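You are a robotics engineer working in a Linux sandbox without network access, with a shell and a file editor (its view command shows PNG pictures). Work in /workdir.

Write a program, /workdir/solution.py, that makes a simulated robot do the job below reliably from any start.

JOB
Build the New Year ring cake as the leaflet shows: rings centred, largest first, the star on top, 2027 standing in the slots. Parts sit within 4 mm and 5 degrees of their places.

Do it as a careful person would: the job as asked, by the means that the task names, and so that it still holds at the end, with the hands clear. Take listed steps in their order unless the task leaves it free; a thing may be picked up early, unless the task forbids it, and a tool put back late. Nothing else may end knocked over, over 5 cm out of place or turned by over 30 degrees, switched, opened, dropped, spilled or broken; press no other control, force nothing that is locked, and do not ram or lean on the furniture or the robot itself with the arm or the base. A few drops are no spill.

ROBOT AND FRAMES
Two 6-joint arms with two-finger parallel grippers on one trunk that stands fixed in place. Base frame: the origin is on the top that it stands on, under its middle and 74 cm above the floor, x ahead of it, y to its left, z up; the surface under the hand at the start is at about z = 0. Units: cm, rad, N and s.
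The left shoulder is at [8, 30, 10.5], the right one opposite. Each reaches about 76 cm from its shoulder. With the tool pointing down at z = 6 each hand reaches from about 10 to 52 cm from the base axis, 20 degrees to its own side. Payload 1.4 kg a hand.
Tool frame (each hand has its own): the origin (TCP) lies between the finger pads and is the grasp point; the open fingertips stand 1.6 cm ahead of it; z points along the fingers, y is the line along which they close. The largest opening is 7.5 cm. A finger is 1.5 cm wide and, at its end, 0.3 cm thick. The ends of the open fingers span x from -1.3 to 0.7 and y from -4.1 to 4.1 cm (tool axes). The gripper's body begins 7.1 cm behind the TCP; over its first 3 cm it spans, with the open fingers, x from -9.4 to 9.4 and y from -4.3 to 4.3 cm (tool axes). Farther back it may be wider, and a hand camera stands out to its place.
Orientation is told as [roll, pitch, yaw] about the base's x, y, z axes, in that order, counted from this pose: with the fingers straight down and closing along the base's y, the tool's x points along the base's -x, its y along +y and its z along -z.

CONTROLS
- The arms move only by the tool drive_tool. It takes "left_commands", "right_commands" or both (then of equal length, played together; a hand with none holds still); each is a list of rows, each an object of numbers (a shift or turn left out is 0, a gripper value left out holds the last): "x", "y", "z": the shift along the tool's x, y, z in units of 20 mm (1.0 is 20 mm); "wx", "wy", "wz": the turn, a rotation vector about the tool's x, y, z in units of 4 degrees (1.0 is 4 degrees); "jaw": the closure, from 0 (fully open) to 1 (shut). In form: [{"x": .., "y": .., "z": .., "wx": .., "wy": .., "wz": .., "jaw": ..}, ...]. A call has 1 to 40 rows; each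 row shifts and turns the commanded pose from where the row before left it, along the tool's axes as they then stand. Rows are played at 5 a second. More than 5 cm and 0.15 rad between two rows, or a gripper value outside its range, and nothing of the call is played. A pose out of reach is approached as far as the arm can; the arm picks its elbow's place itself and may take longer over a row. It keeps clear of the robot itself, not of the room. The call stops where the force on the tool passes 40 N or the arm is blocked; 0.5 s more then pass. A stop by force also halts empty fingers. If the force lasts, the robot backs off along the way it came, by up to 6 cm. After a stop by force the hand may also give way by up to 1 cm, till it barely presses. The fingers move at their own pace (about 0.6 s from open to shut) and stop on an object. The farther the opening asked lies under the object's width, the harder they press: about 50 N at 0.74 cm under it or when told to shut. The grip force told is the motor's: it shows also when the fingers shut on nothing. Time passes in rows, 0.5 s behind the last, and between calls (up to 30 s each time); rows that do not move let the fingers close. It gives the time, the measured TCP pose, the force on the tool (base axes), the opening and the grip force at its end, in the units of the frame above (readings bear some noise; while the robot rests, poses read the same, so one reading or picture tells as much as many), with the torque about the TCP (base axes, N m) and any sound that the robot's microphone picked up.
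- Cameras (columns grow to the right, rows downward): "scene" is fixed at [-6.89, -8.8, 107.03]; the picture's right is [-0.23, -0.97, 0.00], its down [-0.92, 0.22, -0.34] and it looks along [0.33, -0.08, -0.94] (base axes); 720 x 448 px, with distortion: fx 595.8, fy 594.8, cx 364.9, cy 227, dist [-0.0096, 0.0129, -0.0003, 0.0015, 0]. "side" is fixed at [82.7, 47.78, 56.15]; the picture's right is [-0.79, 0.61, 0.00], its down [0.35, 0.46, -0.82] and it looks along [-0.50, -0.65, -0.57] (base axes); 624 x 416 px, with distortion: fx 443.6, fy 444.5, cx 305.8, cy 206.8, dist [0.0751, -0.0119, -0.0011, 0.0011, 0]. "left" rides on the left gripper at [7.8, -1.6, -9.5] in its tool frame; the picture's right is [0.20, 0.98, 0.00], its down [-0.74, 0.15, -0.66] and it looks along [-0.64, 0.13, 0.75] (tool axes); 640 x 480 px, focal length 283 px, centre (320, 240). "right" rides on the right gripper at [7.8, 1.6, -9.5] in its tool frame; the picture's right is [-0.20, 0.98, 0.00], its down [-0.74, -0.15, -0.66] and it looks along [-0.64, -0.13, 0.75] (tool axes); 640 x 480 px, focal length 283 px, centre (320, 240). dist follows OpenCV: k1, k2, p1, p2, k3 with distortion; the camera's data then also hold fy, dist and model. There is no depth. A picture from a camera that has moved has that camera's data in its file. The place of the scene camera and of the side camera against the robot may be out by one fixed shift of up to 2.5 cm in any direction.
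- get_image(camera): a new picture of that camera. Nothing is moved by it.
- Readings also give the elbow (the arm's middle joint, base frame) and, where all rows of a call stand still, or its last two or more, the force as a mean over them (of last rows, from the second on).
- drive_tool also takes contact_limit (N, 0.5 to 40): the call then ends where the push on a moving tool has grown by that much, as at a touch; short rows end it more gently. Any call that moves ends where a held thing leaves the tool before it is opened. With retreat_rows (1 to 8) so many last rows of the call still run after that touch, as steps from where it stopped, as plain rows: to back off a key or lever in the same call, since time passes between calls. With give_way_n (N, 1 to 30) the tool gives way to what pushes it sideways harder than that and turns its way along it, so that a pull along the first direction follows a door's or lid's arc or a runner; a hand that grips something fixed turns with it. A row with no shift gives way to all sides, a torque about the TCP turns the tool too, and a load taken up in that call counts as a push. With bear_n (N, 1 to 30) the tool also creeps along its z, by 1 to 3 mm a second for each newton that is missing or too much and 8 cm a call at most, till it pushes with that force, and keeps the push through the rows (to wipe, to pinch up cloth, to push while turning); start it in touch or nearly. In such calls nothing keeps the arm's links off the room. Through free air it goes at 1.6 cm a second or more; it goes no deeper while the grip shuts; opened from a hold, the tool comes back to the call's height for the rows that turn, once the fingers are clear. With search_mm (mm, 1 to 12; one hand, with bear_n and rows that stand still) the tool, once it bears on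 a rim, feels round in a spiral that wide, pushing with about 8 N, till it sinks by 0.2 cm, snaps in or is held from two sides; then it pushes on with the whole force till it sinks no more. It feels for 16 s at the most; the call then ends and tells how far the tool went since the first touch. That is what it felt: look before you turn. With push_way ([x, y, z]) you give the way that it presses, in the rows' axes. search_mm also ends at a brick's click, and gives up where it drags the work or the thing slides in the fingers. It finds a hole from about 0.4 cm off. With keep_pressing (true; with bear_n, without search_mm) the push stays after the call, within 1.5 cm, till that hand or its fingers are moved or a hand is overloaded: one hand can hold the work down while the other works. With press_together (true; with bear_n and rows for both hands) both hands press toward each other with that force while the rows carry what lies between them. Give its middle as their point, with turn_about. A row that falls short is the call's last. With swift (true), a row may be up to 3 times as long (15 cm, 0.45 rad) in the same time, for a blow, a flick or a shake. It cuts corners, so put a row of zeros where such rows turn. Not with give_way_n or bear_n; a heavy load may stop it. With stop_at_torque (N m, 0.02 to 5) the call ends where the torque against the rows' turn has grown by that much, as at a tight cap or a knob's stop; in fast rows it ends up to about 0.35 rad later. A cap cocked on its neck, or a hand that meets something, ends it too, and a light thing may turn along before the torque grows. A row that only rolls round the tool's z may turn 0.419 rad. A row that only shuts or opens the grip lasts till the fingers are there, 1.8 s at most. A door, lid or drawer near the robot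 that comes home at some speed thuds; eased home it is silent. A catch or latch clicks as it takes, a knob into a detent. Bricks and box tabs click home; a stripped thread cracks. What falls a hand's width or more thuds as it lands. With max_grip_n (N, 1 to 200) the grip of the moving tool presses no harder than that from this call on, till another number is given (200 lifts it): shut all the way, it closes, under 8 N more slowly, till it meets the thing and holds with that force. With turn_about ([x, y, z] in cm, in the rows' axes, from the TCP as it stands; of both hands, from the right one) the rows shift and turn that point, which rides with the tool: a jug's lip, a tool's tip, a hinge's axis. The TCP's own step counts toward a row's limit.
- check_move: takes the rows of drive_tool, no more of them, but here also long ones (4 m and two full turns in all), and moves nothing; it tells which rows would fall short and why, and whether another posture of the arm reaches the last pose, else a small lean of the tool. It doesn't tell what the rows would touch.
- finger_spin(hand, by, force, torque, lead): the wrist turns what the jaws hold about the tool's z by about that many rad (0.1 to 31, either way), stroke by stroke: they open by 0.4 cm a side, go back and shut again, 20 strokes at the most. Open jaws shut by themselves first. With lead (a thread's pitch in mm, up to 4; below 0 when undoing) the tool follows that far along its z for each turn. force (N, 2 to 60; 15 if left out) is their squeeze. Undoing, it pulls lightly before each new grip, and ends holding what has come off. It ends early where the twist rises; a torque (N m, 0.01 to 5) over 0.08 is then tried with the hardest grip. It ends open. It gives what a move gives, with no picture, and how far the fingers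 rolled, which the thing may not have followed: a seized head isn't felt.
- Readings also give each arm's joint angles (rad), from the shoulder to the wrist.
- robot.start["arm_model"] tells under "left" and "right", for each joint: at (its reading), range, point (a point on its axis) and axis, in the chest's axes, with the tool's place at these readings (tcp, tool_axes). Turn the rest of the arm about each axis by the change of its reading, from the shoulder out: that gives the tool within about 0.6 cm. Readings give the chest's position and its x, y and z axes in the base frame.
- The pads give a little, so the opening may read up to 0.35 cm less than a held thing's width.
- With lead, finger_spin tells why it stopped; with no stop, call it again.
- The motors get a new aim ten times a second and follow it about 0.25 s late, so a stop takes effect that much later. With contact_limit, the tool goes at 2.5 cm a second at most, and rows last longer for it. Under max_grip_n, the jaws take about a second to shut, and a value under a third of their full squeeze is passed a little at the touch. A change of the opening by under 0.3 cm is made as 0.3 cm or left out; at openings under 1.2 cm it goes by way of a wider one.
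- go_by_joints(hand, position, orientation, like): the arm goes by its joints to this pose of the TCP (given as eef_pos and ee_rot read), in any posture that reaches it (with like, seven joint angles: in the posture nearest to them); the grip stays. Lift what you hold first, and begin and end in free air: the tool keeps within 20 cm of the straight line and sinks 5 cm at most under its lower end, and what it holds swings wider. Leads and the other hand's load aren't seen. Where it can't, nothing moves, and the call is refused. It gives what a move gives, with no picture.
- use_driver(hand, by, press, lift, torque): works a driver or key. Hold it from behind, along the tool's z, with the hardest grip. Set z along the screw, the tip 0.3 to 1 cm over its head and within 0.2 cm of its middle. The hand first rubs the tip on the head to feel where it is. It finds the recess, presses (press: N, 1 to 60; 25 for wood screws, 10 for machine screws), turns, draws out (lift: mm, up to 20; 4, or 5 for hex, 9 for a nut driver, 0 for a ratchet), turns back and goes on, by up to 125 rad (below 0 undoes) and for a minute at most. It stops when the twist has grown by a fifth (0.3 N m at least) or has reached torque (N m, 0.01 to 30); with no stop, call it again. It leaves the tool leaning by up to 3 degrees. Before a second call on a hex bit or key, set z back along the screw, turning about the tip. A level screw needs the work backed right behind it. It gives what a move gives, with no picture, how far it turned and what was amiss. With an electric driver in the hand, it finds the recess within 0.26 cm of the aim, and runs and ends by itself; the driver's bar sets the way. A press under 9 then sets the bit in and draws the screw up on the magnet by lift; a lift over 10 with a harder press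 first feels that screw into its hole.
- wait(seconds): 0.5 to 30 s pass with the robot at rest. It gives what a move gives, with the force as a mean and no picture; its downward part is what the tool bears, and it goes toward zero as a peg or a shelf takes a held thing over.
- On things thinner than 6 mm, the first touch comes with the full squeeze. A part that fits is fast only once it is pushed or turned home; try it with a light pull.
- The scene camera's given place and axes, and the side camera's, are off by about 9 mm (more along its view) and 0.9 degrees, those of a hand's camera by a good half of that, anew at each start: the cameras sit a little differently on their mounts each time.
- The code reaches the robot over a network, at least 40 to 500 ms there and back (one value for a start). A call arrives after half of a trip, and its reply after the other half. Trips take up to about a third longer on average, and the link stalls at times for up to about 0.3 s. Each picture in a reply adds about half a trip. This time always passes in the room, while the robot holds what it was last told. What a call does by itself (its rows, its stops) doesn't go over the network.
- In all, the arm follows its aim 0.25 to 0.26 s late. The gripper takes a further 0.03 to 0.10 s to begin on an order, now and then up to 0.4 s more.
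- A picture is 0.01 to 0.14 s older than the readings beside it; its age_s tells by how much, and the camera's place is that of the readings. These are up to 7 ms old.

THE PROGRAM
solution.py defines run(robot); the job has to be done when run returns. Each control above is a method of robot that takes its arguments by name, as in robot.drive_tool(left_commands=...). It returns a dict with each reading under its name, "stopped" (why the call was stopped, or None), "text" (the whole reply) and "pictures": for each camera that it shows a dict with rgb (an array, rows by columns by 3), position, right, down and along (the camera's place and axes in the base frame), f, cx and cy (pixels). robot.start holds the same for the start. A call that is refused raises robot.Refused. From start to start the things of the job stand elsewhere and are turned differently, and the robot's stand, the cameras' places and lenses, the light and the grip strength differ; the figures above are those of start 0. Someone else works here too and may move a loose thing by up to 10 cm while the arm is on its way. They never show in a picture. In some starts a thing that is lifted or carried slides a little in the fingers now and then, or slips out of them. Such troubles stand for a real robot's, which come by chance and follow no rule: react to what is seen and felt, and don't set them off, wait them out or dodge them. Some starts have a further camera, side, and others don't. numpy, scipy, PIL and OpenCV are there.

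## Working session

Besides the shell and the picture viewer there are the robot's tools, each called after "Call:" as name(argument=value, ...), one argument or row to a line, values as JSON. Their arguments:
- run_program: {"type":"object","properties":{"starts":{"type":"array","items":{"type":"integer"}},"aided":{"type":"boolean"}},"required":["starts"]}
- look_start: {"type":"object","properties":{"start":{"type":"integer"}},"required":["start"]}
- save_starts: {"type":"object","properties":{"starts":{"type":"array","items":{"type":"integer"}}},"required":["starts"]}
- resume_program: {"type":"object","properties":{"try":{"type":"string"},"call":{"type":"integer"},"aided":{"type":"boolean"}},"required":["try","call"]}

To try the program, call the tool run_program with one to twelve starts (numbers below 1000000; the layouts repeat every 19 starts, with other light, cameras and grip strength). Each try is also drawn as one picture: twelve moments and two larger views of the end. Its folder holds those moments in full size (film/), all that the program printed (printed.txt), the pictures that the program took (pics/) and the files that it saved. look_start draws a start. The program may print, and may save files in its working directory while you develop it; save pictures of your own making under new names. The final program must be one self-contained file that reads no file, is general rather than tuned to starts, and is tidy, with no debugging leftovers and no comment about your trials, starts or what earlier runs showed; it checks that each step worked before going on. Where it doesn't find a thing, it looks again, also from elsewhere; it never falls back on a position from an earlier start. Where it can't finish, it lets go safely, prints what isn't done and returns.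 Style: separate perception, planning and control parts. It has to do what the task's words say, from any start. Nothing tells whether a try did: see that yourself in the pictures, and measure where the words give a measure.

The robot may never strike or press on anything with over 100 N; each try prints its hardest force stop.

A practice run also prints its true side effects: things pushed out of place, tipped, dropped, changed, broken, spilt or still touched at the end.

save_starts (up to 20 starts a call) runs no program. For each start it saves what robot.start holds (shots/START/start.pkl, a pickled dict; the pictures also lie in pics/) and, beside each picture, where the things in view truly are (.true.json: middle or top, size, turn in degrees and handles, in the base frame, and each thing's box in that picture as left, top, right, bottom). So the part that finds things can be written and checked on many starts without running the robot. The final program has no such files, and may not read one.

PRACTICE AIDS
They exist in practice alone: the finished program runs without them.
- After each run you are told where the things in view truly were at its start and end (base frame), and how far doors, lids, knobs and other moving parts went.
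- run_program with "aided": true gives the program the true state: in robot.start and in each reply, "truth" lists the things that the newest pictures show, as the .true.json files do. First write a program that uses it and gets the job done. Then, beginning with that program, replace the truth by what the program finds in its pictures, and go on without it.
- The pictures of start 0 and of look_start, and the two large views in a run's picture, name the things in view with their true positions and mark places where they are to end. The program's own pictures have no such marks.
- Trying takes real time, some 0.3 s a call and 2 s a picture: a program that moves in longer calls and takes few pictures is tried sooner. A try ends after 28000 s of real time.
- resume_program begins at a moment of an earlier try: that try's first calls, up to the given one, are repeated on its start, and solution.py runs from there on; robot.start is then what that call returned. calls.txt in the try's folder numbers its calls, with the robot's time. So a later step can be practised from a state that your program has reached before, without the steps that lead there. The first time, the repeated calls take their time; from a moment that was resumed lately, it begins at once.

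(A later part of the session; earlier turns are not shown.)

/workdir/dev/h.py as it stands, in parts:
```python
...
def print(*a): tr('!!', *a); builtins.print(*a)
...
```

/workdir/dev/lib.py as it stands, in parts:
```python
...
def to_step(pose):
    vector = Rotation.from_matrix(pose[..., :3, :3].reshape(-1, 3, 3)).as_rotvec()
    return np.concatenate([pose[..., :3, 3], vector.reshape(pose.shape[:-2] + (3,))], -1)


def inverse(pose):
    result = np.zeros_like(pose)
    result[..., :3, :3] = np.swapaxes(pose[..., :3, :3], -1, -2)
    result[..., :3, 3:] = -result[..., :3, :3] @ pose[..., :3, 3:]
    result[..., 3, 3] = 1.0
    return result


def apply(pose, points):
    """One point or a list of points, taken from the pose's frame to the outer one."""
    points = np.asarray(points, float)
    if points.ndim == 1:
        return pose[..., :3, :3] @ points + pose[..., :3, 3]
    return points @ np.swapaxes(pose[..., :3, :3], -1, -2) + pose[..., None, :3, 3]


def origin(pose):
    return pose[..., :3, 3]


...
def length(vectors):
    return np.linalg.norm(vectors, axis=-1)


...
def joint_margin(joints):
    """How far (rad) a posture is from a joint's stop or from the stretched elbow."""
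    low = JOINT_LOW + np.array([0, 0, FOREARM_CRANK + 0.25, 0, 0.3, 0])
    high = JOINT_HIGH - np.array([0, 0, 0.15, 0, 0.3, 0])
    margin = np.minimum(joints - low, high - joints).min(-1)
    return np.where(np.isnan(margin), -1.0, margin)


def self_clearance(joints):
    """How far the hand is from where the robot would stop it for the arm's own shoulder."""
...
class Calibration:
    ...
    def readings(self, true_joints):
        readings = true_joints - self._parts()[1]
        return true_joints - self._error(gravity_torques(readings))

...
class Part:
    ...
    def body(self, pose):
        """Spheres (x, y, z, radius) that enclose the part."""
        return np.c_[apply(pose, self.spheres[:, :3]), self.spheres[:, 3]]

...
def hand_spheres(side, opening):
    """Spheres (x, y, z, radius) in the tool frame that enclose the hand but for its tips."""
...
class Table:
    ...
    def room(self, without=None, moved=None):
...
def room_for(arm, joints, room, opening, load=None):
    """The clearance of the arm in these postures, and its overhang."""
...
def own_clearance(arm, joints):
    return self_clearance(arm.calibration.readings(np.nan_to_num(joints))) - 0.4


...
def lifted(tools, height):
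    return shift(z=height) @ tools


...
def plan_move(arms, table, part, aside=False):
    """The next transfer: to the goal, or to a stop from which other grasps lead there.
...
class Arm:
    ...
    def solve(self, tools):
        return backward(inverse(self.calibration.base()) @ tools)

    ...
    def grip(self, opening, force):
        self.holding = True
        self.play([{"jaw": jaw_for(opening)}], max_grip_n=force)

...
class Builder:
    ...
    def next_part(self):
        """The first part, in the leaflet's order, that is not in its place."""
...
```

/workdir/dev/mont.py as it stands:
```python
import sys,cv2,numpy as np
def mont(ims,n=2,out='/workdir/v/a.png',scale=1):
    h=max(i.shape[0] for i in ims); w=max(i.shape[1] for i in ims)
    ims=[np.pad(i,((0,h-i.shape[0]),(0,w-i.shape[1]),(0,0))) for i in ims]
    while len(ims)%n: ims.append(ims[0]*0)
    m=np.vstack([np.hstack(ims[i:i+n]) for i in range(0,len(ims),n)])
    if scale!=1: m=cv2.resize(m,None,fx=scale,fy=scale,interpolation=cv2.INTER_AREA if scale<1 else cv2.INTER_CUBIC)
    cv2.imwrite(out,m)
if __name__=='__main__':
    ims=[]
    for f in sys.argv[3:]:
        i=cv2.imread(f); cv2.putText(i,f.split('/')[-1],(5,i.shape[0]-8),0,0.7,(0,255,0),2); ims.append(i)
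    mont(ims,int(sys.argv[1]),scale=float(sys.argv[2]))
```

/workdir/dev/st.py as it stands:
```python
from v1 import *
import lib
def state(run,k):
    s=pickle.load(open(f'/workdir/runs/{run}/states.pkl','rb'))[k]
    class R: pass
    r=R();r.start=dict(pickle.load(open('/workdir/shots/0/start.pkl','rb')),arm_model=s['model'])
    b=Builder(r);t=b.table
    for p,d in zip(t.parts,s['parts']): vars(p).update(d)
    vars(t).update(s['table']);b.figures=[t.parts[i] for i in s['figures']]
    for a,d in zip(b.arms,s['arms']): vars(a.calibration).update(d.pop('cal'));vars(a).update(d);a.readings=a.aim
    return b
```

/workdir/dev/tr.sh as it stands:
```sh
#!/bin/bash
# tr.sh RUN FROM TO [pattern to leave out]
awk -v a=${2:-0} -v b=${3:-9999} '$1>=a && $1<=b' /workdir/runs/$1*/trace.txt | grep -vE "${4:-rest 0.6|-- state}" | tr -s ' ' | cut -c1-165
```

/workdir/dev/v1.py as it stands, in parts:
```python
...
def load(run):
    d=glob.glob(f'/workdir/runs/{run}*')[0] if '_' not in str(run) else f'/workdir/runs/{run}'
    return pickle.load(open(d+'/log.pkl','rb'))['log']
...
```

```bash
cd /workdir; dev/tr.sh 048 1260 2030 "rest 0.6|-- state|END| seat | tip |stacked|rest 0.4" | awk 'NR<60 || !/held|lowered/' | cut -c1-150
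```

```text
1260 #154 recognise 7:55/20 7:37/5 7:9/21 7:43/0
1260 look_at [19.12 10.41 0.75] 2
1277 #155 recognise 7:62/20/39 7:37/2/-54
1277 found a figure 7 [19.02 10.95 0.91] Y-15 err [-0.13 -0.19 -0.09] T21/21
1277 a figure 7 left cost 1.3 width 0.8 pitch -0.1 [19.02 10.95 0.91] -> [27.77 -5.25 1.2 ]
1293 #156 rest 1.5 0.88/68 step [-0.08 -0.06 -0.02] err [-0.2 -0.21 -0.11] T21/21 
1298 lowered to -0.05 [0.9 0.1 1.8]
1300 #158 held 0.71 0.76/12 [ 0.18 0.01 0.18 -0.02 -0. 0.02 1. ] err [-0.28 -0.26 -0.08] T20/20 
1302 #159 held 0.88 0.76/12 [-0.08 0.06 0.38 -0.04 -0.07 0.06 1. ] err [-0.28 -0.26 0.15] T20/21 
1309 #160 held 0.80 0.76/12 [-0.06 0.07 0.37 -0.04 -0.07 0.08 1. ] err [ 0.09 -0.11 0.1 ] T0/4 OFF [-0.02 0.24] z2.1 T4 Y-3
1313 #161 held 0.88 0.76/11 [-0.05 0.08 0.36 -0.04 -0.06 0.09 1. ] err [ 0.03 -0.19 0.21] T0/4 OFF [-0.02 0.14] z0.9 T4 Y-5
1317 lowered to 0.63 [ 1.6 -1.8 6.5]
1317 #162 held 0.88 0.76/12 [-0.02 0.08 0.33 -0.03 -0.06 0.09 1. ] err [ 0.09 -0.15 0.04] T0/4 OFF [-0.02 0.14] z0.4 T4 Y-5
1320 #163 held 0.84 0.76/12 [-0.06 0.08 0.36 -0.03 -0.06 0.09 1. ] err [ 0. -0.18 0.15] T0/4 OFF [-0.02 0.04] z1.0 T4 Y-5
1323 lowered to 0.69 [ 2.6 -4.7 5.3]
1323 #164 held 0.89 0.76/12 [-0.02 0.09 0.34 -0.03 -0.06 0.09 1. ] err [ 0.04 -0.16 0.08] T0/4 OFF [-0.02 0.14] z0.4 T4 Y-5
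1327 #165 held 0.82 0.76/12 [-0.03 0.09 0.35 -0.03 -0.05 0.09 1. ] err [-0.01 -0.18 0.12] T0/4 OFF [0.08 0.04] z0.9 T4 Y-5
1330 #166 held 0.88 0.76/11 [-0.04 0.09 0.35 -0.03 -0.05 0.09 1. ] err [ 0.07 -0.17 0.16] T0/3 OFF [0.08 0.14] z0.7 T3 Y-5
1333 lowered to 0.66 [ 2.9 -4.1 6.1]
1333 #167 held 0.87 0.76/13 [-0.02 0.1 0.34 -0.03 -0.05 0.09 1. ] err [ 0.04 -0.12 0.07] T0/4 OFF [0.08 0.24] z0.4 T4 Y-5
1338 #168 held 0.85 0.76/12 [ 0.16 0.1 0.19 -0.04 0.03 0.09 1. ] err [ 0.02 -0.15 -0.11] T4/4 OFF [-0.12 0.14] z0.9 T4 Y-5
1341 #169 held 0.86 0.76/11 [ 0.17 0.1 0.19 -0.03 0.02 0.09 1. ] err [ 0.07 -0.23 -0.04] T0/2 OFF [-0.12 0.14] z1.2 T2 Y-5
1345 #170 held 0.78 0.76/11 [ 0.17 0.16 0.18 -0.05 0.01 0.08 1. ] err [ 0.11 -0.19 -0.06] T0/2 OFF [-0.32 0.04] z1.2 T2 Y-5
1349 lowered to 0.72 [ 3.3 -3.9 4.4]
1349 #171 held 0.88 0.76/11 [ 0.16 0.16 0.19 -0.05 0.02 0.08 1. ] err [-0.07 -0.23 -0.05] T1/2 OFF [-0.12 0.14] z0.7 T2 Y-4
1351 #172 held 0.88 0.76/12 [ 0.15 0.15 0.2 -0.05 0.03 0.09 1. ] err [ 0.09 -0.16 -0.07] T0/2 OFF [-0.02 0.24] z1.2 T2 Y-4
1355 lowered to 0.71 [ 0.8 -1.6 5.4]
1355 #173 held 0.88 0.76/11 [ 0.15 0.15 0.2 -0.04 0.03 0.09 1. ] err [ 0.06 -0.25 -0.1 ] T0/2 OFF [-0.02 0.44] z0.7 T2 Y-5
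1360 #174 held 0.76 0.76/12 [ 0.16 0.16 0.19 -0.05 0.02 0.08 1. ] err [-0.06 -0.14 -0.05] T0/3 OFF [-0.02 0.04] z1.1 T3 Y-5
1364 #175 held 0.76 0.76/12 [ 0.18 0.16 0.18 -0.05 0.01 0.08 1. ] err [ 0.02 -0.22 -0.1 ] T0/2 OFF [-0.12 -0.06] z1.2 T2 Y-5
1367 #176 held 0.73 0.76/12 [ 0.18 0.16 0.18 -0.04 0.01 0.08 1. ] err [ 0.13 -0.14 -0.06] T0/2 OFF [-0.12 -0.26] z1.2 T2 Y-5
1371 lowered to 0.65 [ 2.5 -2.8 7. ]
1371 #177 held 0.83 0.76/12 [ 0.16 0.16 0.2 -0.05 0.03 0.07 1. ] err [ 0.17 -0.22 -0.08] T0/2 OFF [-0.12 -0.06] z0.7 T2 Y-4
1373 #178 held 0.80 0.76/11 [ 0.16 0.15 0.2 -0.04 0.02 0.08 1. ] err [ 0.1 -0.16 -0.06] T0/3 OFF [0.28 0.04] z1.2 T3 Y-4
1376 lowered to 0.72 [-1.1 1.8 0. ]
1376 #179 held 0.79 0.76/11 [ 0.15 0.15 0.2 -0.04 0.03 0.08 1. ] err [ 0.07 -0.24 0.01] T0/2 OFF [0.18 0.24] z0.6 T2 Y-4
1381 #180 held 0.75 0.76/12 [ 0.16 0.15 0.2 -0.04 0.03 0.08 1. ] err [-0.01 -0.27 -0.02] T0/2 OFF [-0.32 0.24] z1.1 T2 Y-5
1384 #181 held 0.74 0.76/12 [ 0.16 0.14 0.2 -0.04 0.03 0.07 1. ] err [ 0.04 -0.22 -0.05] T0/2 OFF [-0.32 0.14] z1.2 T2 Y-5
1387 lowered to 0.79 [ 4.9 -7. 5.7]
1387 #182 held 0.75 0.76/11 [ 0.16 0.14 0.2 -0.04 0.03 0.08 1. ] err [-0.03 -0.33 -0.02] T0/2 OFF [-0.32 0.24] z0.7 T2 Y-4
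1399 #183 held 0.75 0.76/12 [ 0.16 0.12 0.21 -0.04 0.03 0.07 1. ] err [-0.48 0.04 -0.27] T0/2 OFF [ 7.38 34.74] z1.8 T2 Y88
1404 #184 held 0.76 0.76/12 [ 0.15 0.11 0.21 -0.04 0.03 0.06 1. ] err [-0.49 0.14 -0.21] T0/3 OFF [ 7.58 34.24] z0.5 T3 Y88
1408 #185 held 0.80 0.76/11 [ 0.15 0.09 0.21 -0.04 0.03 0.06 1. ] err [-0.52 -0.04 -0.2 ] T0/2 OFF [ 7.48 34.34] z0.4 T2 Y88
1413 lowered to 0.57 [3.9 0.2 6. ]
1418 !! Trouble: a figure 7 does not go into its seat
1418 a figure 7 left cost 0.3 width 0.8 pitch -0.1 [35.16 28.96 0.4 ] -> [27.77 -5.25 1.2 ]
1420 #186 rest 1.5 0.69/49 step [-0.15 0. -0.06] err [-0.6 0.05 -0.06] T0/0 
1427 lowered to -0.08 [ 1.8 -0.3 1.7]
1429 #188 held 0.79 0.76/11 [-0.34 0.01 0.33 -0.01 -0.07 0.07 1. ] err [-0.6 0. 0.05] T4/0 
1431 #189 held 0.77 0.76/11 [-0.35 0.02 0.34 -0.01 -0.08 0.07 1. ] err [-0.61 0.03 0.15] T4/0 
1441 #190 held 0.71 0.76/11 [-0.37 0.04 0.36 -0.02 -0.08 0.08 1. ] err [ 0.15 -0.07 0.33] T0/4 OFF [-0.42 0.14] z2.0 T4 Y-4
1446 #191 held 0.95 0.76/11 [-0.11 0.09 0.13 -0.03 -0.02 0.09 1. ] err [0.12 0.06 0.07] T3/4 OFF [-0.02 0.14] z0.7 T4 Y-5
1450 #192 held 0.88 0.76/11 [-0.14 0.08 0.16 -0.03 0.01 0.09 1. ] err [ 0.09 -0.09 0.11] T1/1 OFF [0.08 0.04] z1.1 T1 Y-5
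1454 #193 held 0.84 0.76/11 [-0.14 0.08 0.16 -0.03 0.01 0.09 1. ] err [ 0.11 -0.16 0.12] T0/2 OFF [-0.02 0.04] z1.2 T2 Y-5
1456 lowered to 0.82 [ 1.6 -2.8 5. ]
1456 #194 held 0.91 0.76/11 [-0.14 0.08 0.16 -0.03 0.01 0.09 1. ] err [ 0.09 -0.13 0.07] T0/2 OFF [-0.12 0.14] z0.7 T2 Y-5
1461 #195 held 0.82 0.76/11 [-0.14 0.08 0.16 -0.03 0.01 0.09 1. ] err [ 0.02 -0.22 0.07] T0/2 OFF [-0.12 0.24] z1.0 T2 Y-5
1462 #196 held 0.83 0.76/11 [-0.14 0.08 0.16 -0.03 0.01 0.09 1. ] err [ 0.12 -0.16 0.11] T0/2 OFF [-0.12 0.04] z1.1 T2 Y-5
1465 lowered to 0.83 [-0.2 0.5 4.4]
1571 !! Trouble: a figure 7 does not go into its seat
1571 a figure 7 left cost 1.4 width 0.8 pitch -0.3 [34.88 28.94 0.29] -> [27.77 -5.25 1.2 ]
1573 #223 rest 1.5 0.76/57 step [ 0.02 -0.08 -0.09] err [-0.52 0.05 -0.2 ] T0/0 
1731 !! Trouble: a figure 7 does not go into its seat
1731 a figure 7 left cost 1.6 width 0.8 pitch 0.1 [34.95 28.8 0.24] -> [27.77 -5.25 1.2 ]
1734 #259 rest 1.5 0.70/50 step [ 0.53 -0.01 -0.04] err [-0.69 0.11 -0.2 ] T0/0 
1738 #260 rest 0.8 0.55/63 step [ 0.14 -0.03 0.01] err [-0.68 -0.33 -0.22] T8/0 
1778 #268 rest 0.5 0.83/58 step [-0.03 0.14 -0.07] err [ 0.04 -0.04 0.09] T0/0 OFF [-0.02 0.04] z0.0 T0 Y-3
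1778 judged [ 0.04 0.06 -0.1 ] board 0.89/81
1778 look_at [30. 2.2 5. ] 0
1783 look_at [40.74 1.88 12.4 ] 1
1789 inspected #270 16.0:0.09 14.8:0.13 13.6:0.05 12.4:0.33 11.2:0.29 10.0:0.14 8.8:0.19 7.6:0.10 6.4:0.13 5.2:0.46 star:0.17 2:0.07 0:0.09 2:0.12 7:0
1789 the star left cost 13.4 width 4.3 pitch -0.5 [40.58 1.83 14.01] -> [44.24 31.95 0.4 ]
1805 #271 rest 1.5 0.82/145 step [0.2 0.3 0.01] err [ 0.21 0.27 -0.13] T0/0 
1846 #279 rest 0.5 0.80/140 step [-0.01 0.02 -0.22] err [-0.69 0.28 -0.27] T0/0 OFF [ 3.8 29.84] z-13.8 T0 Y180
1846 judged [ 3.51 30.12 -14.02] board 1.00/36
1846 the 5.2 cm ring left cost 1.3 width 5.2 pitch -0.4 [40.29 1.87 13.8 ] -> [40.74 1.88 13.8 ]
1850 #280 rest 1.5 0.71/94 step [ 0.2 0.27 -0.22] err [ 0.05 0.11 -0.22] T0/0 
1879 #286 rest 0.5 0.77/102 step [ 0.07 0.02 -0.18] err [ 0.01 0.1 -0.2 ] T0/0 OFF [ 0. -0.06] z0.0 T0 Y15
1879 judged [-0.03 0.01 0. ] board 1.00/60
1879 the star left cost 2.8 width 4.3 pitch -0.5 [44.26 31.99 0.18] -> [40.74 1.88 14.2 ]
1883 #287 rest 1.5 0.80/143 step [ 0.04 0.05 -0.07] err [-0.62 0.32 -0.34] T0/0 
1904 #291 rest 0.2 0.79/106 step [ 0.01 -0.03 -0.09] err [-0.03 0.14 -0.16] T0/0 
1908 #292 rest 0.2 0.62/80 step [ 0.01 -0.03 -0.12] err [-0.04 0.11 -0.13] T0/0 
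1916 #294 rest 0.2 0.63/83 step [ 0.04 -0.04 -0.12] err [ 0.01 0.17 -0.16] T0/0 
1919 #295 rest 0.2 0.65/84 step [ 0.03 -0.01 -0.08] err [ 0.04 0.25 -0.12] T0/0 
1923 #296 rest 0.2 0.64/83 step [ 0.09 -0.06 -0.13] err [ 0.16 0.29 -0.19] T0/0 
1935 #298 rest 0.5 0.79/139 step [0.07 0.02 0.04] err [ 0.02 0.06 -0.1 ] T1/0 OFF [0.1 0.24] z-0.1 T0 Y179
1935 judged [ 0.15 0.26 -0.08] board 1.00/38
1935 the star left cost 3.2 width 4.3 pitch -0.6 [40.89 2.14 14.12] -> [40.74 1.88 14.2 ]
1937 #299 rest 1.5 0.82/148 step [ 0.02 0.11 -0.02] err [ 0.02 0.08 -0.05] T1/0 
1956 #303 rest 0.2 0.79/105 step [ 0.01 0.42 -0.13] err [-0.03 0.09 -0.18] T0/0 
1961 #304 rest 0.2 0.71/92 step [-0.01 0.43 -0.11] err [-0.02 0.21 -0.17] T0/0 
1965 #305 rest 0.2 0.70/89 step [-0.08 0.4 -0.07] err [-0.13 0.09 -0.11] T0/0 
1969 #306 rest 0.2 0.70/90 step [-0.05 0.41 -0.1 ] err [-0.08 0.1 -0.15] T0/0 
1980 #308 rest 0.5 0.79/136 step [-0.06 -0.09 0.03] err [ 0. 0.14 -0.08] T1/0 OFF [-0.1 0.34] z-0.1 T0 Y180
1980 judged [-0.08 0.42 -0.1 ] board 1.00/29
1980 the star left cost 3.2 width 4.3 pitch -0.6 [40.66 2.29 14.1 ] -> [40.74 1.88 14.2 ]
1982 #309 rest 1.5 0.74/133 step [ 0.03 0.08 -0.03] err [ 0.02 0.11 -0.09] T0/0 
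1998 #313 rest 0.2 0.77/102 step [-0.15 0.47 -0.14] err [-0.02 0.15 -0.22] T0/0 
2004 #314 rest 0.2 0.65/83 step [-0.18 0.45 -0.12] err [-0.03 0.15 -0.22] T0/0 
2007 #315 rest 0.2 0.65/82 step [-0.18 0.46 -0.13] err [-0.03 0.13 -0.18] T0/0 
2017 #317 rest 0.5 0.75/131 step [ 0.03 -0.09 0.03] err [ 0.07 0.07 -0.11] T0/0 OFF [-0.3 0.54] z-0.1 T0 Y179
2017 judged [-0.25 0.56 -0.13] board 1.00/31
2017 !! Giving up: the time is up
2026 !! Not in place: the star.
2027 cpu 164
```

```bash
cd /workdir/dev; python3 v1.py 047_start110 39 40 41 42
```

```text
(no output)
```

View /workdir/v/a.png

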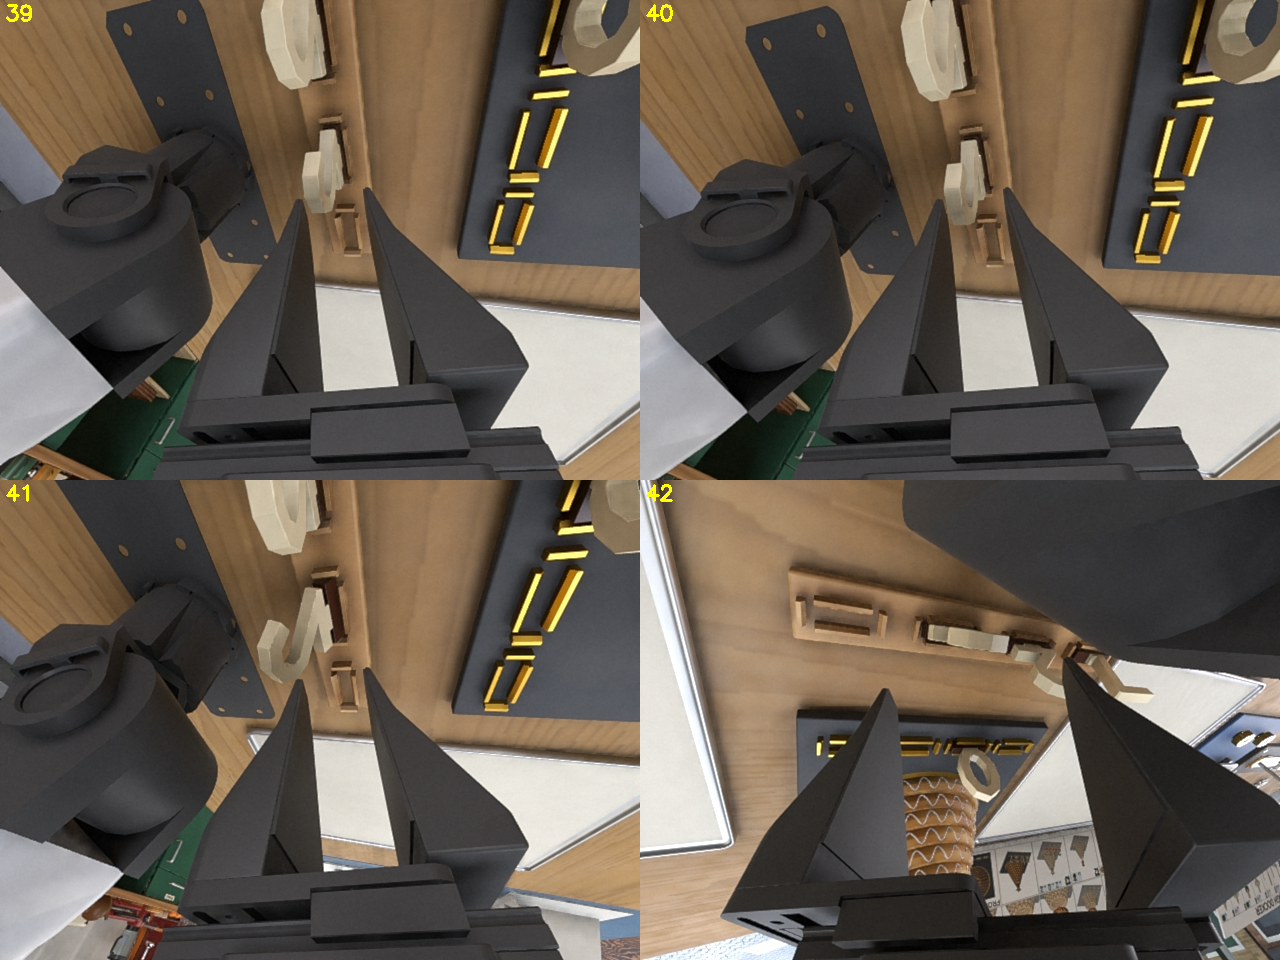

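```bash
cd /workdir; grep -A7 "a figure 2 right" runs/041_start110/trace.txt | cut -c1-150 | head -24; grep -n "" runs/047_start110/calls.txt | awk -F: '$1>520 && $1<545' | cut -c1-260; cat src/20_arm_model.py | sed -n 1,110p
```

```text
 850 a figure 2 right cost 1.0 width 0.8 pitch -0.0 [ 25.73 -17.11   1.38] -> [ 25.92 -18.     1.2 ]
 866     #160 rest 1.5  0.80/69 step [-0.12 -0.07  0.05] err [ 0.06  0.15 -0.47] T0/0 
 868     #161 rest 0.4  0.79/77 step [-0.04 -0.02  0.09] err [ 0.03  0.18 -0.38] T1/0 
 871     lowered to -0.06 [1.1 1.2 1.7]
 873     #162 held 0.83 0.80/12 [ 0.21 -0.02  0.23 -0.    0.01 -0.01  1.  ] err [ 0.14  0.12 -0.33] T0/0 OFF [-0.45  0.68] z0.7 T0 Y-8
 875     #163 held 0.75 0.80/12 [ 0.2  -0.01  0.23 -0.    0.01 -0.01  1.  ] err [ 0.03  0.11 -0.31] T0/1 OFF [-0.35  0.68] z2.4 T1 Y-8
 877     #164 held 0.79 0.80/13 [ 0.18 -0.01  0.22 -0.    0.   -0.01  1.  ] err [ 0.05  0.04 -0.38] T0/1 OFF [-0.25 -0.22] z2.8 T1 Y1
 877         seat [-0.03  0.05 -0.14] board 1.00/85
521:521 917.9 s drive_tool
522:522 918.9 s drive_tool
523:523 919.9 s drive_tool
524:524 920.0 s get_image
525:525 921.1 s drive_tool
526:526 922.6 s drive_tool
527:527 924.3 s drive_tool
528:528 924.3 s get_image
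529:529 931.7 s drive_tool
530:530 931.8 s get_image
531:531 933.4 s drive_tool
532:532 934.4 s drive_tool
533:533 935.4 s drive_tool
534:534 935.5 s get_image
535:535 937.2 s drive_tool
536:536 938.2 s drive_tool
537:537 939.1 s drive_tool
538:538 940.1 s drive_tool
539:539 941.2 s drive_tool
540:540 942.2 s drive_tool
541:541 943.0 s drive_tool
542:542 944.6 s drive_tool
543:543 946.0 s drive_tool
544:544 947.8 s drive_tool
# ======================================================================================
# Models: the arm and its hand
# ======================================================================================

SHOULDER = (2.0, 10.5)
UPPER_ARM = 26.4
FOREARM = np.hypot(6.0, 24.5)
FOREARM_CRANK = np.arctan2(6.0, 24.5)
WRIST_LINK = 7.4
WRIST_TO_TOOL = turn("x", -np.pi / 2) @ shift(4.4, 0.0, 16.63)
JOINT_LOW = np.array([-2.58, -1.536, 0.035, -1.536, 0.035, -2.059])
JOINT_HIGH = np.array([2.58, 2.059, 3.054, 1.536, 3.107, 2.059])
FULL_OPENING = 7.5

# Corners of one finger in the tool frame; y counts from its pad.
FINGER = {
    "tip": (0.45, 0.07, 1.74), "nail": (0.60, 0.30, 1.66), "knee": (0.68, 0.75, -1.18),
    "shoulder": (0.68, 2.66, -5.70), "heel": (-0.65, -0.03, 1.37), "back": (-5.02, 0.22, -3.65),
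    "root": (0.68, 0.0, -5.70), "far root": (-8.6, 0.0, -5.70), "far shoulder": (-8.6, 2.0, -5.70),
}


def fingertip_height(tool, opening):
    corners = np.array([FINGER[name] for name in ("tip", "nail", "heel")]) + (0, opening / 2, 0)
    return apply(tool, np.vstack([corners, corners * (1, -1, 1)]))[:, 2].min()


def nominal_mount(side):
    """The pose of a hand's camera in its tool frame."""
    sign = 1.0 if side == "right" else -1.0
    mount = shift(7.8, 1.6 * sign, -9.45)
    mount[:3, :3] = Rotation.from_matrix([[-0.2028 * sign, -0.7382, -0.6433],
                                          [0.9792, -0.1530 * sign, -0.1332 * sign],
                                          [0.0, -0.6570, 0.7539]]).as_matrix()
    return mount


def link_frames(joints):
    """The frames of the six joints and of the tool, from the arm's foot."""
    q = np.moveaxis(np.asarray(joints, float), -1, 0)
    steps = [turn("z", q[0]),
             shift(SHOULDER[0], 0, SHOULDER[1]) @ turn("y", q[1]),
             shift(z=UPPER_ARM) @ turn("y", q[2] - FOREARM_CRANK),
             shift(z=FOREARM) @ turn("y", q[3] + FOREARM_CRANK),
             shift(z=WRIST_LINK) @ turn("x", q[4]),
             turn("y", q[5]),
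             WRIST_TO_TOOL]
    return list(itertools.accumulate(steps, np.matmul))


def forward(joints):
    return link_frames(joints)[-1]


def backward(tool):
    """The joint angles for a tool pose (elbow up); NaN where it is out of reach."""
    wrist = tool @ inverse(WRIST_TO_TOOL)
    x, y, z = np.moveaxis(origin(wrist), -1, 0)
    azimuth = np.arctan2(y, x)
    axes = turn("z", -azimuth) @ wrist
    pitch = np.arctan2(axes[..., 0, 1], axes[..., 2, 1]) % (2 * np.pi)
    swing = np.arccos(np.clip(axes[..., 1, 1], -1, 1))
    roll = np.arctan2(axes[..., 1, 0], -axes[..., 1, 2])
    out = np.hypot(x, y) - SHOULDER[0] - WRIST_LINK * np.sin(pitch)
    up = z - SHOULDER[1] - WRIST_LINK * np.cos(pitch)
    cosine = (out ** 2 + up ** 2 - UPPER_ARM ** 2 - FOREARM ** 2) / (2 * UPPER_ARM * FOREARM)
    bend = np.arccos(np.where(np.abs(cosine) < 1, cosine, np.nan))
    lift = np.arctan2(out, up) - np.arctan2(FOREARM * np.sin(bend),
                                            UPPER_ARM + FOREARM * np.cos(bend))
    elbow = bend + FOREARM_CRANK
    return np.stack([azimuth, lift, elbow, pitch - lift - elbow, swing, roll], -1)


def joint_margin(joints):
    """How far (rad) a posture is from a joint's stop or from the stretched elbow."""
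    low = JOINT_LOW + np.array([0, 0, FOREARM_CRANK + 0.25, 0, 0.3, 0])
    high = JOINT_HIGH - np.array([0, 0, 0.15, 0, 0.3, 0])
    margin = np.minimum(joints - low, high - joints).min(-1)
    return np.where(np.isnan(margin), -1.0, margin)


def self_clearance(joints):
    """How far the hand is from where the robot would stop it for the arm's own shoulder."""
    frames = link_frames(joints)
    spheres = np.array([(x, y, -5.5, 1.7) for x in (-7.8, -4.3, -0.9) for y in (-3.4, 0.0, 3.4)]
                       + [(8.4, y, -10.1, 0.7) for y in (-1.7, 1.7)]
                       + [(3.5, 0, -10.5, 1.7), (-1.3, 0, -12.0, 4.0), (-4.4, 0, -17.0, 4.5)])
    centres = apply(inverse(frames[1]) @ frames[6], spheres[:, :3])
    upper_arm = np.hypot(length(centres[..., :2]), np.minimum(centres[..., 2], 0)) - 4.2
    return (np.minimum(length(centres) - 6.4, upper_arm) - spheres[:, 3]).min(-1)


def gravity_torques(joints):
    """The torque (N m) that the arm's own weight puts on each joint."""
    frames = link_frames(joints)
    places = [origin(frame) for frame in frames]
    weights = [(1, 13.7, (places[1] + places[2]) / 2), (2, 9.8, (places[2] + places[3]) / 2),
               (3, 3.9, places[4]), (5, 7.8, apply(frames[6], (-3.0, 0.0, -11.0)))]
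    torques = np.zeros(np.shape(joints))
    for joint, axis in enumerate((2, 1, 1, 1, 0, 1)):
        moment = sum(np.cross(centre - places[joint], -UP) * weight / 100
                     for link, weight, centre in weights if link >= joint)
        torques[..., joint] = (moment * frames[joint][..., :3, axis]).sum(-1)
    return torques


class Calibration:
    """Maps an arm's joint readings to where its tool and camera truly are.

    The unknowns are the foot's place, joint offsets, sag and play under gravity, and the
```

```bash
cd /workdir/dev; cat > o2.py <<'E'
from st import *
L=load('047_start110')
for i in (39,40,41):
    e=L[i];print(i,e['q'],origin(e['tool']),'own',self_clearance(e['q']),'margin',joint_margin(e['q']))
S=pickle.load(open('/workdir/runs/047_start110/states.pkl','rb'))
print([(k,s['time']) for k,s in enumerate(S)])
k=[k for k,s in enumerate(S) if abs(s['time']-924)<1.5][0]
b=state('047_start110',k);t=b.table;p=b.next_part();print(p.name,origin(p.pose))
plan=plan_move(b.arms,t,p);a=plan.arm;print(plan.cost)
tool=p.pose@plan.stance@plan.grasp
for h in (0,.35,1.7):
    j=a.solve(lifted(tool,h));print(h,j,a.calibration.readings(j),own_clearance(a,j),joint_margin(a.calibration.readings(j)),room_for(a,j,t.room(p),2.6))
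print(to_step(plan.stance),a.friction)
E
python3 o2.py; grep -E "a figure|the star" ../runs/041_start110/trace.txt | head; grep -B1 -A12 "536\|539" ../runs/047_start110/printed.txt | head -5; ls ../runs/047_start110
```

```text
39 [-0.28 -0.26  2.25  1.48  1.56  1.35] [ 17.15 -28.31   8.7 ] own 1.830654621754728 margin 0.05676390668971898
40 [-0.29 -0.28  2.28  1.46  1.53  1.34] [ 16.94 -27.91   8.21] own 1.2893954376757712 margin 0.08005619294018196
41 [-0.09 -0.32  2.27  1.47  1.71  1.53] [ 17.11 -28.36   8.18] own 1.3064269598246334 margin 0.07058000836978495
[(0, 643.4), (1, 674.6), (2, 685.7), (3, 699.7), (4, 722.5), (5, 771.2), (6, 839.4), (7, 864.3), (8, 924.3), (9, 946.0), (10, 947.8), (11, 959.4)]
a figure 2 [ 15.76 -28.13   0.54]
4.5497165386559395
0 [-0.28 -0.26  2.34  1.32  1.55  1.26] [-0.27 -0.25  2.33  1.38  1.53  1.34] 0.5153407164758402 0.1601370917113656 (np.float64(3.6588220211130684), np.float64(-15.540260189324016))
0.35 [-0.28 -0.26  2.33  1.33  1.55  1.26] [-0.27 -0.26  2.32  1.39  1.53  1.34] 0.6211309936972974 0.1446512638416182 (np.float64(3.781016120600288), np.float64(-15.527019747941665))
1.7 [-0.28 -0.27  2.28  1.39  1.55  1.26] [-0.27 -0.27  2.28  1.45  1.53  1.34] 1.1153865107081198 0.08598973077134331 (np.float64(4.451785986678008), np.float64(-15.504096844505408))
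[0.   0.   0.   0.   0.24 0.  ] [0.01 0.01 0.01 0.01 0.01 0.01]
 104       found the star [19.71 -5.4   0.56] Y177 err [-0.08  0.46  0.11] T0/0
 131       found a figure 2 [ 15.56 -22.08   0.63] Y2 err [ 0.04  0.14 -0.17] T0/0
 131       found a figure 7 [ 15.28 -16.01   0.6 ] Y2 err [-0.11  0.3  -0.2 ] T0/0
 153       found a figure 2 [ 15.76 -28.13   0.54] Y2 err [-0.01  0.09 -0.26] T0/0
 166       found a figure 0 [ 15.63 -34.18   0.48] Y2 err [-0.38  0.05 -0.32] T0/0
 587 the star right cost 3.9 width 4.3 pitch -0.4 [19.71 -5.4   0.56] -> [ 38.59 -25.65  14.2 ]
 631 a figure 7 right cost 0.4 width 0.8 pitch -0.0 [ 15.28 -16.01   0.6 ] -> [ 25.77 -33.04   1.2 ]
 678 a figure 2 left cost 6.0 width 0.8 pitch -0.7 [ 15.76 -28.13   0.54] -> [ 25.92 -18.     1.2 ]
 802 !! Trouble: a figure 2 does not go into its seat
 850 a figure 2 right cost 1.0 width 0.8 pitch -0.0 [ 25.73 -17.11   1.38] -> [ 25.92 -18.     1.2 ]
calls.txt
film
film.png
log.pkl
pics
printed.txt
solution.py
states.pkl
trace.txt
```

```bash
cd /workdir; dev/tr.sh 048 1895 2018 "-- state|END" 2>/dev/null | head -0; dev/tr.sh 048 1895 1981 "END|state" | cut -c1-150; python3 - <<'E'
import json,glob
t=json.load(open(glob.glob('/workdir/shots/2/pics/*scene*.true.json')[0]))
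t=t if isinstance(t,list) else t.get('things',t)
for x in t:
    if 'star' in x['name'] or 'seven' in x['name']: print(x)
E
sed -n 1,58p src/46_solid.py
```

```text
1895 lowered to -0.07 [ 1.6 -0.2 3. ]
1897 #289 held 0.76 4.26/9 [ 0.15 -0.03 0.11 0.01 0.01 0. 1. ] err [-0.65 0.23 -0.34] T1/0 
1899 #290 held 0.70 4.26/9 [ 0.15 -0.01 0.11 0.01 0.01 -0. 1. ] err [-0.53 0.13 -0.26] T1/1 
1904 #291 held 0.75 4.26/9 [ 0.15 -0.01 0.11 0.01 0.01 -0.01 1. ] err [ 0.05 0.15 -0.13] T0/1 OFF [0. 0.04] z3.1 T1 Y179
1904 #291 rest 0.2 0.79/106 step [ 0.01 -0.03 -0.09] err [-0.03 0.14 -0.16] T0/0 
1904 seat [-0.03 0.08 -0.16] board 1.00/35
1908 #292 held 0.75 4.26/10 [ 0.14 -0.01 0.12 0.01 0.01 -0.01 1. ] err [ 0.05 0.1 -0.07] T0/1 OFF [-0.1 -0.06] z1.2 T1 Y179
1908 #292 rest 0.2 0.62/80 step [ 0.01 -0.03 -0.12] err [-0.04 0.11 -0.13] T0/0 
1908 seat [-0.04 0.05 -0.13] board 1.00/36
1911 lowered to 1.22 [ 5. -4.6 4.5]
1911 #293 held 0.79 4.26/9 [ 0.13 -0.01 0.12 0.02 0.01 -0.01 1. ] err [ 0.03 0.14 -0.1 ] T1/2 OFF [ 0. -0.16] z0.9 T2 Y179
1916 #294 held 0.77 4.26/9 [ 0.13 -0.01 0.12 0.01 0.01 -0.01 1. ] err [ 0.04 0.1 -0.11] T0/1 OFF [-0.1 -0.06] z1.4 T1 Y179
1916 #294 rest 0.2 0.63/83 step [ 0.04 -0.04 -0.12] err [ 0.01 0.17 -0.16] T0/0 
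1916 seat [ 0.01 0.11 -0.16] board 1.00/35
1919 #295 held 0.78 4.26/9 [ 0.12 -0.01 0.13 0.01 0.01 -0.01 1. ] err [ 0.06 0.2 -0.06] T0/1 OFF [-0.2 0.04] z1.2 T1 Y179
1919 #295 rest 0.2 0.65/84 step [ 0.03 -0.01 -0.08] err [ 0.04 0.25 -0.12] T0/0 
1919 seat [ 0.04 0.19 -0.12] board 1.00/37
1923 #296 held 0.78 4.26/10 [ 0.12 -0.01 0.13 0.02 0.01 -0.01 1. ] err [ 0.17 0.23 -0.12] T0/0 OFF [-0.2 0.04] z1.3 T0 Y179
1923 #296 rest 0.2 0.64/83 step [ 0.09 -0.06 -0.13] err [ 0.16 0.29 -0.19] T0/0 
1923 seat [ 0.16 0.24 -0.19] board 1.00/36
1929 lowered to 0.17 [ 5.6 -5.4 7.4]
1929 #297 held 0.73 4.26/10 [ 0.12 -0.01 0.15 0.03 0.01 -0.01 1. ] err [-0.01 0.05 -0.1 ] T0/0 OFF [0.1 0.24] z-0.1 T0 Y179
1935 #298 rest 0.5 0.79/139 step [0.07 0.02 0.04] err [ 0.02 0.06 -0.1 ] T1/0 OFF [0.1 0.24] z-0.1 T0 Y179
1935 judged [ 0.15 0.26 -0.08] board 1.00/38
1935 the star left cost 3.2 width 4.3 pitch -0.6 [40.89 2.14 14.12] -> [40.74 1.88 14.2 ]
1937 #299 rest 1.5 0.82/148 step [ 0.02 0.11 -0.02] err [ 0.02 0.08 -0.05] T1/0 
1944 #300 rest 0.4 0.76/132 step [ 0.03 -0. -0.05] err [ 0.07 0.08 -0.1 ] T0/0 
1949 lowered to -0.15 [ 7.4 -9. 6.9]
1951 #301 held 0.73 4.22/12 [ 0.07 -0. 0.16 0.01 -0. -0.02 1. ] err [ 0.11 0.23 -0.11] T0/0 OFF [0.1 0.24] z-0.1 T0 Y180
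1954 #302 held 0.74 4.22/12 [ 0.07 -0. 0.15 0. -0. -0.02 1. ] err [ 0.16 0.22 -0.17] T0/1 OFF [-0.1 0.44] z2.4 T1 Y180
1956 #303 held 0.69 4.22/12 [ 0.07 -0. 0.15 0. -0. -0.02 1. ] err [ 0.02 0.06 -0.04] T0/1 OFF [-0.1 0.14] z2.8 T1 Y180
1956 #303 rest 0.2 0.79/105 step [ 0.01 0.42 -0.13] err [-0.03 0.09 -0.18] T0/0 
1956 seat [-0.03 0.54 -0.18] board 1.00/28
1961 #304 held 0.70 4.22/12 [ 0.06 -0. 0.16 0. 0. -0.02 1. ] err [ 0.08 0.19 -0.11] T0/1 OFF [0. 0.34] z1.2 T1 Y180
1961 #304 rest 0.2 0.71/92 step [-0.01 0.43 -0.11] err [-0.02 0.21 -0.17] T0/0 
1961 seat [-0.01 0.65 -0.17] board 1.00/28
1965 #305 held 0.69 4.22/12 [ 0.06 -0. 0.16 0.01 0. -0.02 1. ] err [ 0.03 0.14 -0.12] T0/1 OFF [0. 0.44] z1.4 T1 Y180
1965 #305 rest 0.2 0.70/89 step [-0.08 0.4 -0.07] err [-0.13 0.09 -0.11] T0/0 
1965 seat [-0.13 0.54 -0.11] board 1.00/26
1969 #306 held 0.71 4.22/12 [ 0.06 -0.01 0.16 0.01 0. -0.02 1. ] err [ 0.01 0.09 -0.1 ] T0/0 OFF [-0.2 0.44] z1.2 T0 Y180
1969 #306 rest 0.2 0.70/90 step [-0.05 0.41 -0.1 ] err [-0.08 0.1 -0.15] T0/0 
1969 seat [-0.08 0.55 -0.15] board 1.00/28
1974 lowered to 0.24 [ 3. -2.7 2.7]
1974 #307 held 0.73 4.22/12 [ 0.06 -0. 0.16 0.01 -0. -0.02 1. ] err [ 0.06 0.18 -0.11] T0/1 OFF [-0.1 0.44] z-0.1 T1 Y180
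1980 #308 rest 0.5 0.79/136 step [-0.06 -0.09 0.03] err [ 0. 0.14 -0.08] T1/0 OFF [-0.1 0.34] z-0.1 T0 Y180
1980 judged [-0.08 0.42 -0.1 ] board 1.00/29
1980 the star left cost 3.2 width 4.3 pitch -0.6 [40.66 2.29 14.1 ] -> [40.74 1.88 14.2 ]
{'name': 'chocolate star topper', 'centre': [19.0, 23.4, 3.9], 'size': [4.4, 3.4, 6.9], 'yaw': -89.0, 'tilt': 0, 'foot_top_z': [0.4, 7.3], 'box': [322, 308, 343, 325]}
{'name': 'chocolate figure seven', 'centre': [17.4, 12.4, 3.7], 'size': [3.5, 0.8, 5.8], 'yaw': -105.0, 'tilt': 0, 'foot_top_z': [0.8, 6.6], 'box': [376, 294, 394, 305]}
# ======================================================================================
# Perception: the star and the figures
# ======================================================================================

NOTHING, CREAM, CHOCOLATE, GOLD, CREASE = range(5)


def slab(corners, thickness):
    """The corners of an upright plate, from (right, up) pairs as seen from its front."""
    return np.array([(x, -right, up) for right, up in corners
                     for x in (-thickness / 2, thickness / 2)])


def stroke(one_side, other_side, thickness=0.8):
    pairs = list(zip(one_side, other_side))
    return [slab([*a, *b], thickness) for a, b in zip(pairs, pairs[1:])]


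def bar(left, right, bottom, top, thickness=0.8):
    return slab(itertools.product((left, right), (bottom, top)), thickness)


def turned(*profile):
    """The corners of a round body, from (radius, height) pairs."""
    return np.vstack([circle(20) * radius + height * UP for radius, height in profile])


def star_pieces():
    rim = circle(10)[:, [1, 0]] * np.tile([[2.26], [1.02]], (5, 1)) + (0, 4.56)
    points = [slab([(0, 4.56), rim[k - 1], rim[k], rim[k + 1]], 0.68) for k in range(0, 10, 2)]
    stand = [turned((0.93, 0.0), (0.93, 1.0)), turned((1.7, 1.0), (1.7, 1.9), (0.4, 2.5)),
             turned((0.45, 2.4), (0.45, 3.6))]
    return [(piece, GOLD) for piece in points] + [(piece, CHOCOLATE) for piece in stand]


def figure_pieces(digit):
    if digit == "0":
        right, up = np.sin(np.arange(11) * np.pi / 5), np.cos(np.arange(11) * np.pi / 5)
        strokes = stroke(zip(1.72 * right, 3.16 + 2.62 * up), zip(0.85 * right, 3.16 + 1.68 * up))
        strokes.append(bar(-0.73, 0.73, 0.78, 1.25))
    elif digit == "2":
        strokes = stroke([(-1.7, 4.27), (-1.02, 5.41), (0.04, 5.75), (1.08, 5.33), (1.58, 4.36),
                          (1.28, 3.35), (-0.82, 1.12)],
                         [(-1.01, 3.88), (-0.48, 4.74), (0, 4.91), (0.46, 4.74), (0.75, 4.32),
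                          (0.61, 3.83), (-1.72, 1.52)])
        strokes += [bar(-1.72, 1.64, 1.1, 1.88), bar(-0.73, 0.73, 0.78, 1.25)]
    else:
        strokes = stroke([(1.72, 5.65), (-0.13, 0.92)], [(0.87, 5.72), (-0.98, 0.92)])
        strokes += [bar(-1.71, 1.7, 5.04, 5.82), bar(-0.6, 0.35, 0.78, 1.2)]
    return [(piece, CREAM) for piece in strokes] + [(bar(-1.71, 1.71, 0, 0.8, 0.82), CHOCOLATE)]


class SolidModel:
    """The edges and creases of a body that is made of convex pieces."""

    roughness = 0.5

    def __init__(self, pieces, lowest=0.0, step=0.25):
```

```bash
cd /workdir/dev; cat > o3.py <<'E'
from st import *
S=pickle.load(open('/workdir/runs/048_start21/states.pkl','rb'))
k=[k for k,s in enumerate(S) if abs(s['time']-1017)<1.5][0];print(k)
b=state('048_start21',k);t=b.table;p=b.next_part();print(p.name,origin(p.pose))
plan=plan_move(b.arms,t,p);a=plan.arm;print(plan.cost,a.side,plan.grip.width)
tool=p.pose@plan.stance@plan.grasp
print(tool)
L=load('048_start21');print(L[107]['tool'])
seven=t.figures[3];print(origin(seven.pose))
for name,T in (('plan',tool),('real',L[107]['tool'])):
    sp=hand_spheres(a.side,3.0);c=apply(T,sp[:,:3]);body=seven.body(seven.pose)
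    d=length(c[:,None]-body[:,:3])-sp[:,3:]-body[:,3]
    for i in np.argsort(d.min(1))[:3]: print(name,sp[i],c[i],d[i].min())
    print(apply(inverse(T),body[:,:3])[2::3])
print(room_for(a,a.solve(tool),t.room(p),3.0))
E
python3 o3.py; python3 v1.py 048_start21 106 107 108 296; ls ../runs/048_start21/film
```

```text
13
the star [20.72 21.61  0.32]
6.862222501983757 left 0.7
[[-0.03  1.   -0.02 20.69]
 [ 0.88  0.03  0.48 22.58]
 [ 0.48  0.   -0.88  5.43]
 [ 0.    0.    0.    1.  ]]
[[-0.01  1.   -0.02 20.43]
 [ 0.88  0.02  0.47 22.57]
 [ 0.47 -0.01 -0.88  5.49]
 [ 0.    0.    0.    1.  ]]
[19.12 10.41  0.75]
plan [-7.8 -3.3 -7.2  1.7] [17.73 12.18  8.01] 0.4195213759040425
plan [-7.8  0.  -7.2  1.7] [21.02 12.29  8.01] 0.4396389930474668
plan [-7.8  3.3 -7.2  1.7] [24.32 12.4   8.01] 3.121756828782831
[[-11.35  -2.27  -6.8 ]
 [-10.38  -1.97  -6.27]
 [ -9.41  -1.67  -5.73]]
real [-7.8  0.  -7.2  1.7] [20.62 12.29  8.12] 0.3140177187749974
real [-7.8 -3.3 -7.2  1.7] [17.32 12.24  8.15] 0.7928082326889879
real [-7.8  3.3 -7.2  1.7] [23.92 12.34  8.1 ] 2.7873091614281225
[[-11.45  -1.8   -6.69]
 [-10.47  -1.52  -6.16]
 [ -9.49  -1.24  -5.63]]
(np.float64(0.17418695087262748), np.float64(-19.40287430072766))
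00_0s.png
01_46s.png
02_129s.png
03_223s.png
04_315s.png
05_498s.png
06_699s.png
07_1064s.png
08_1244s.png
09_1454s.png
10_1789s.png
11_2027s.png
```

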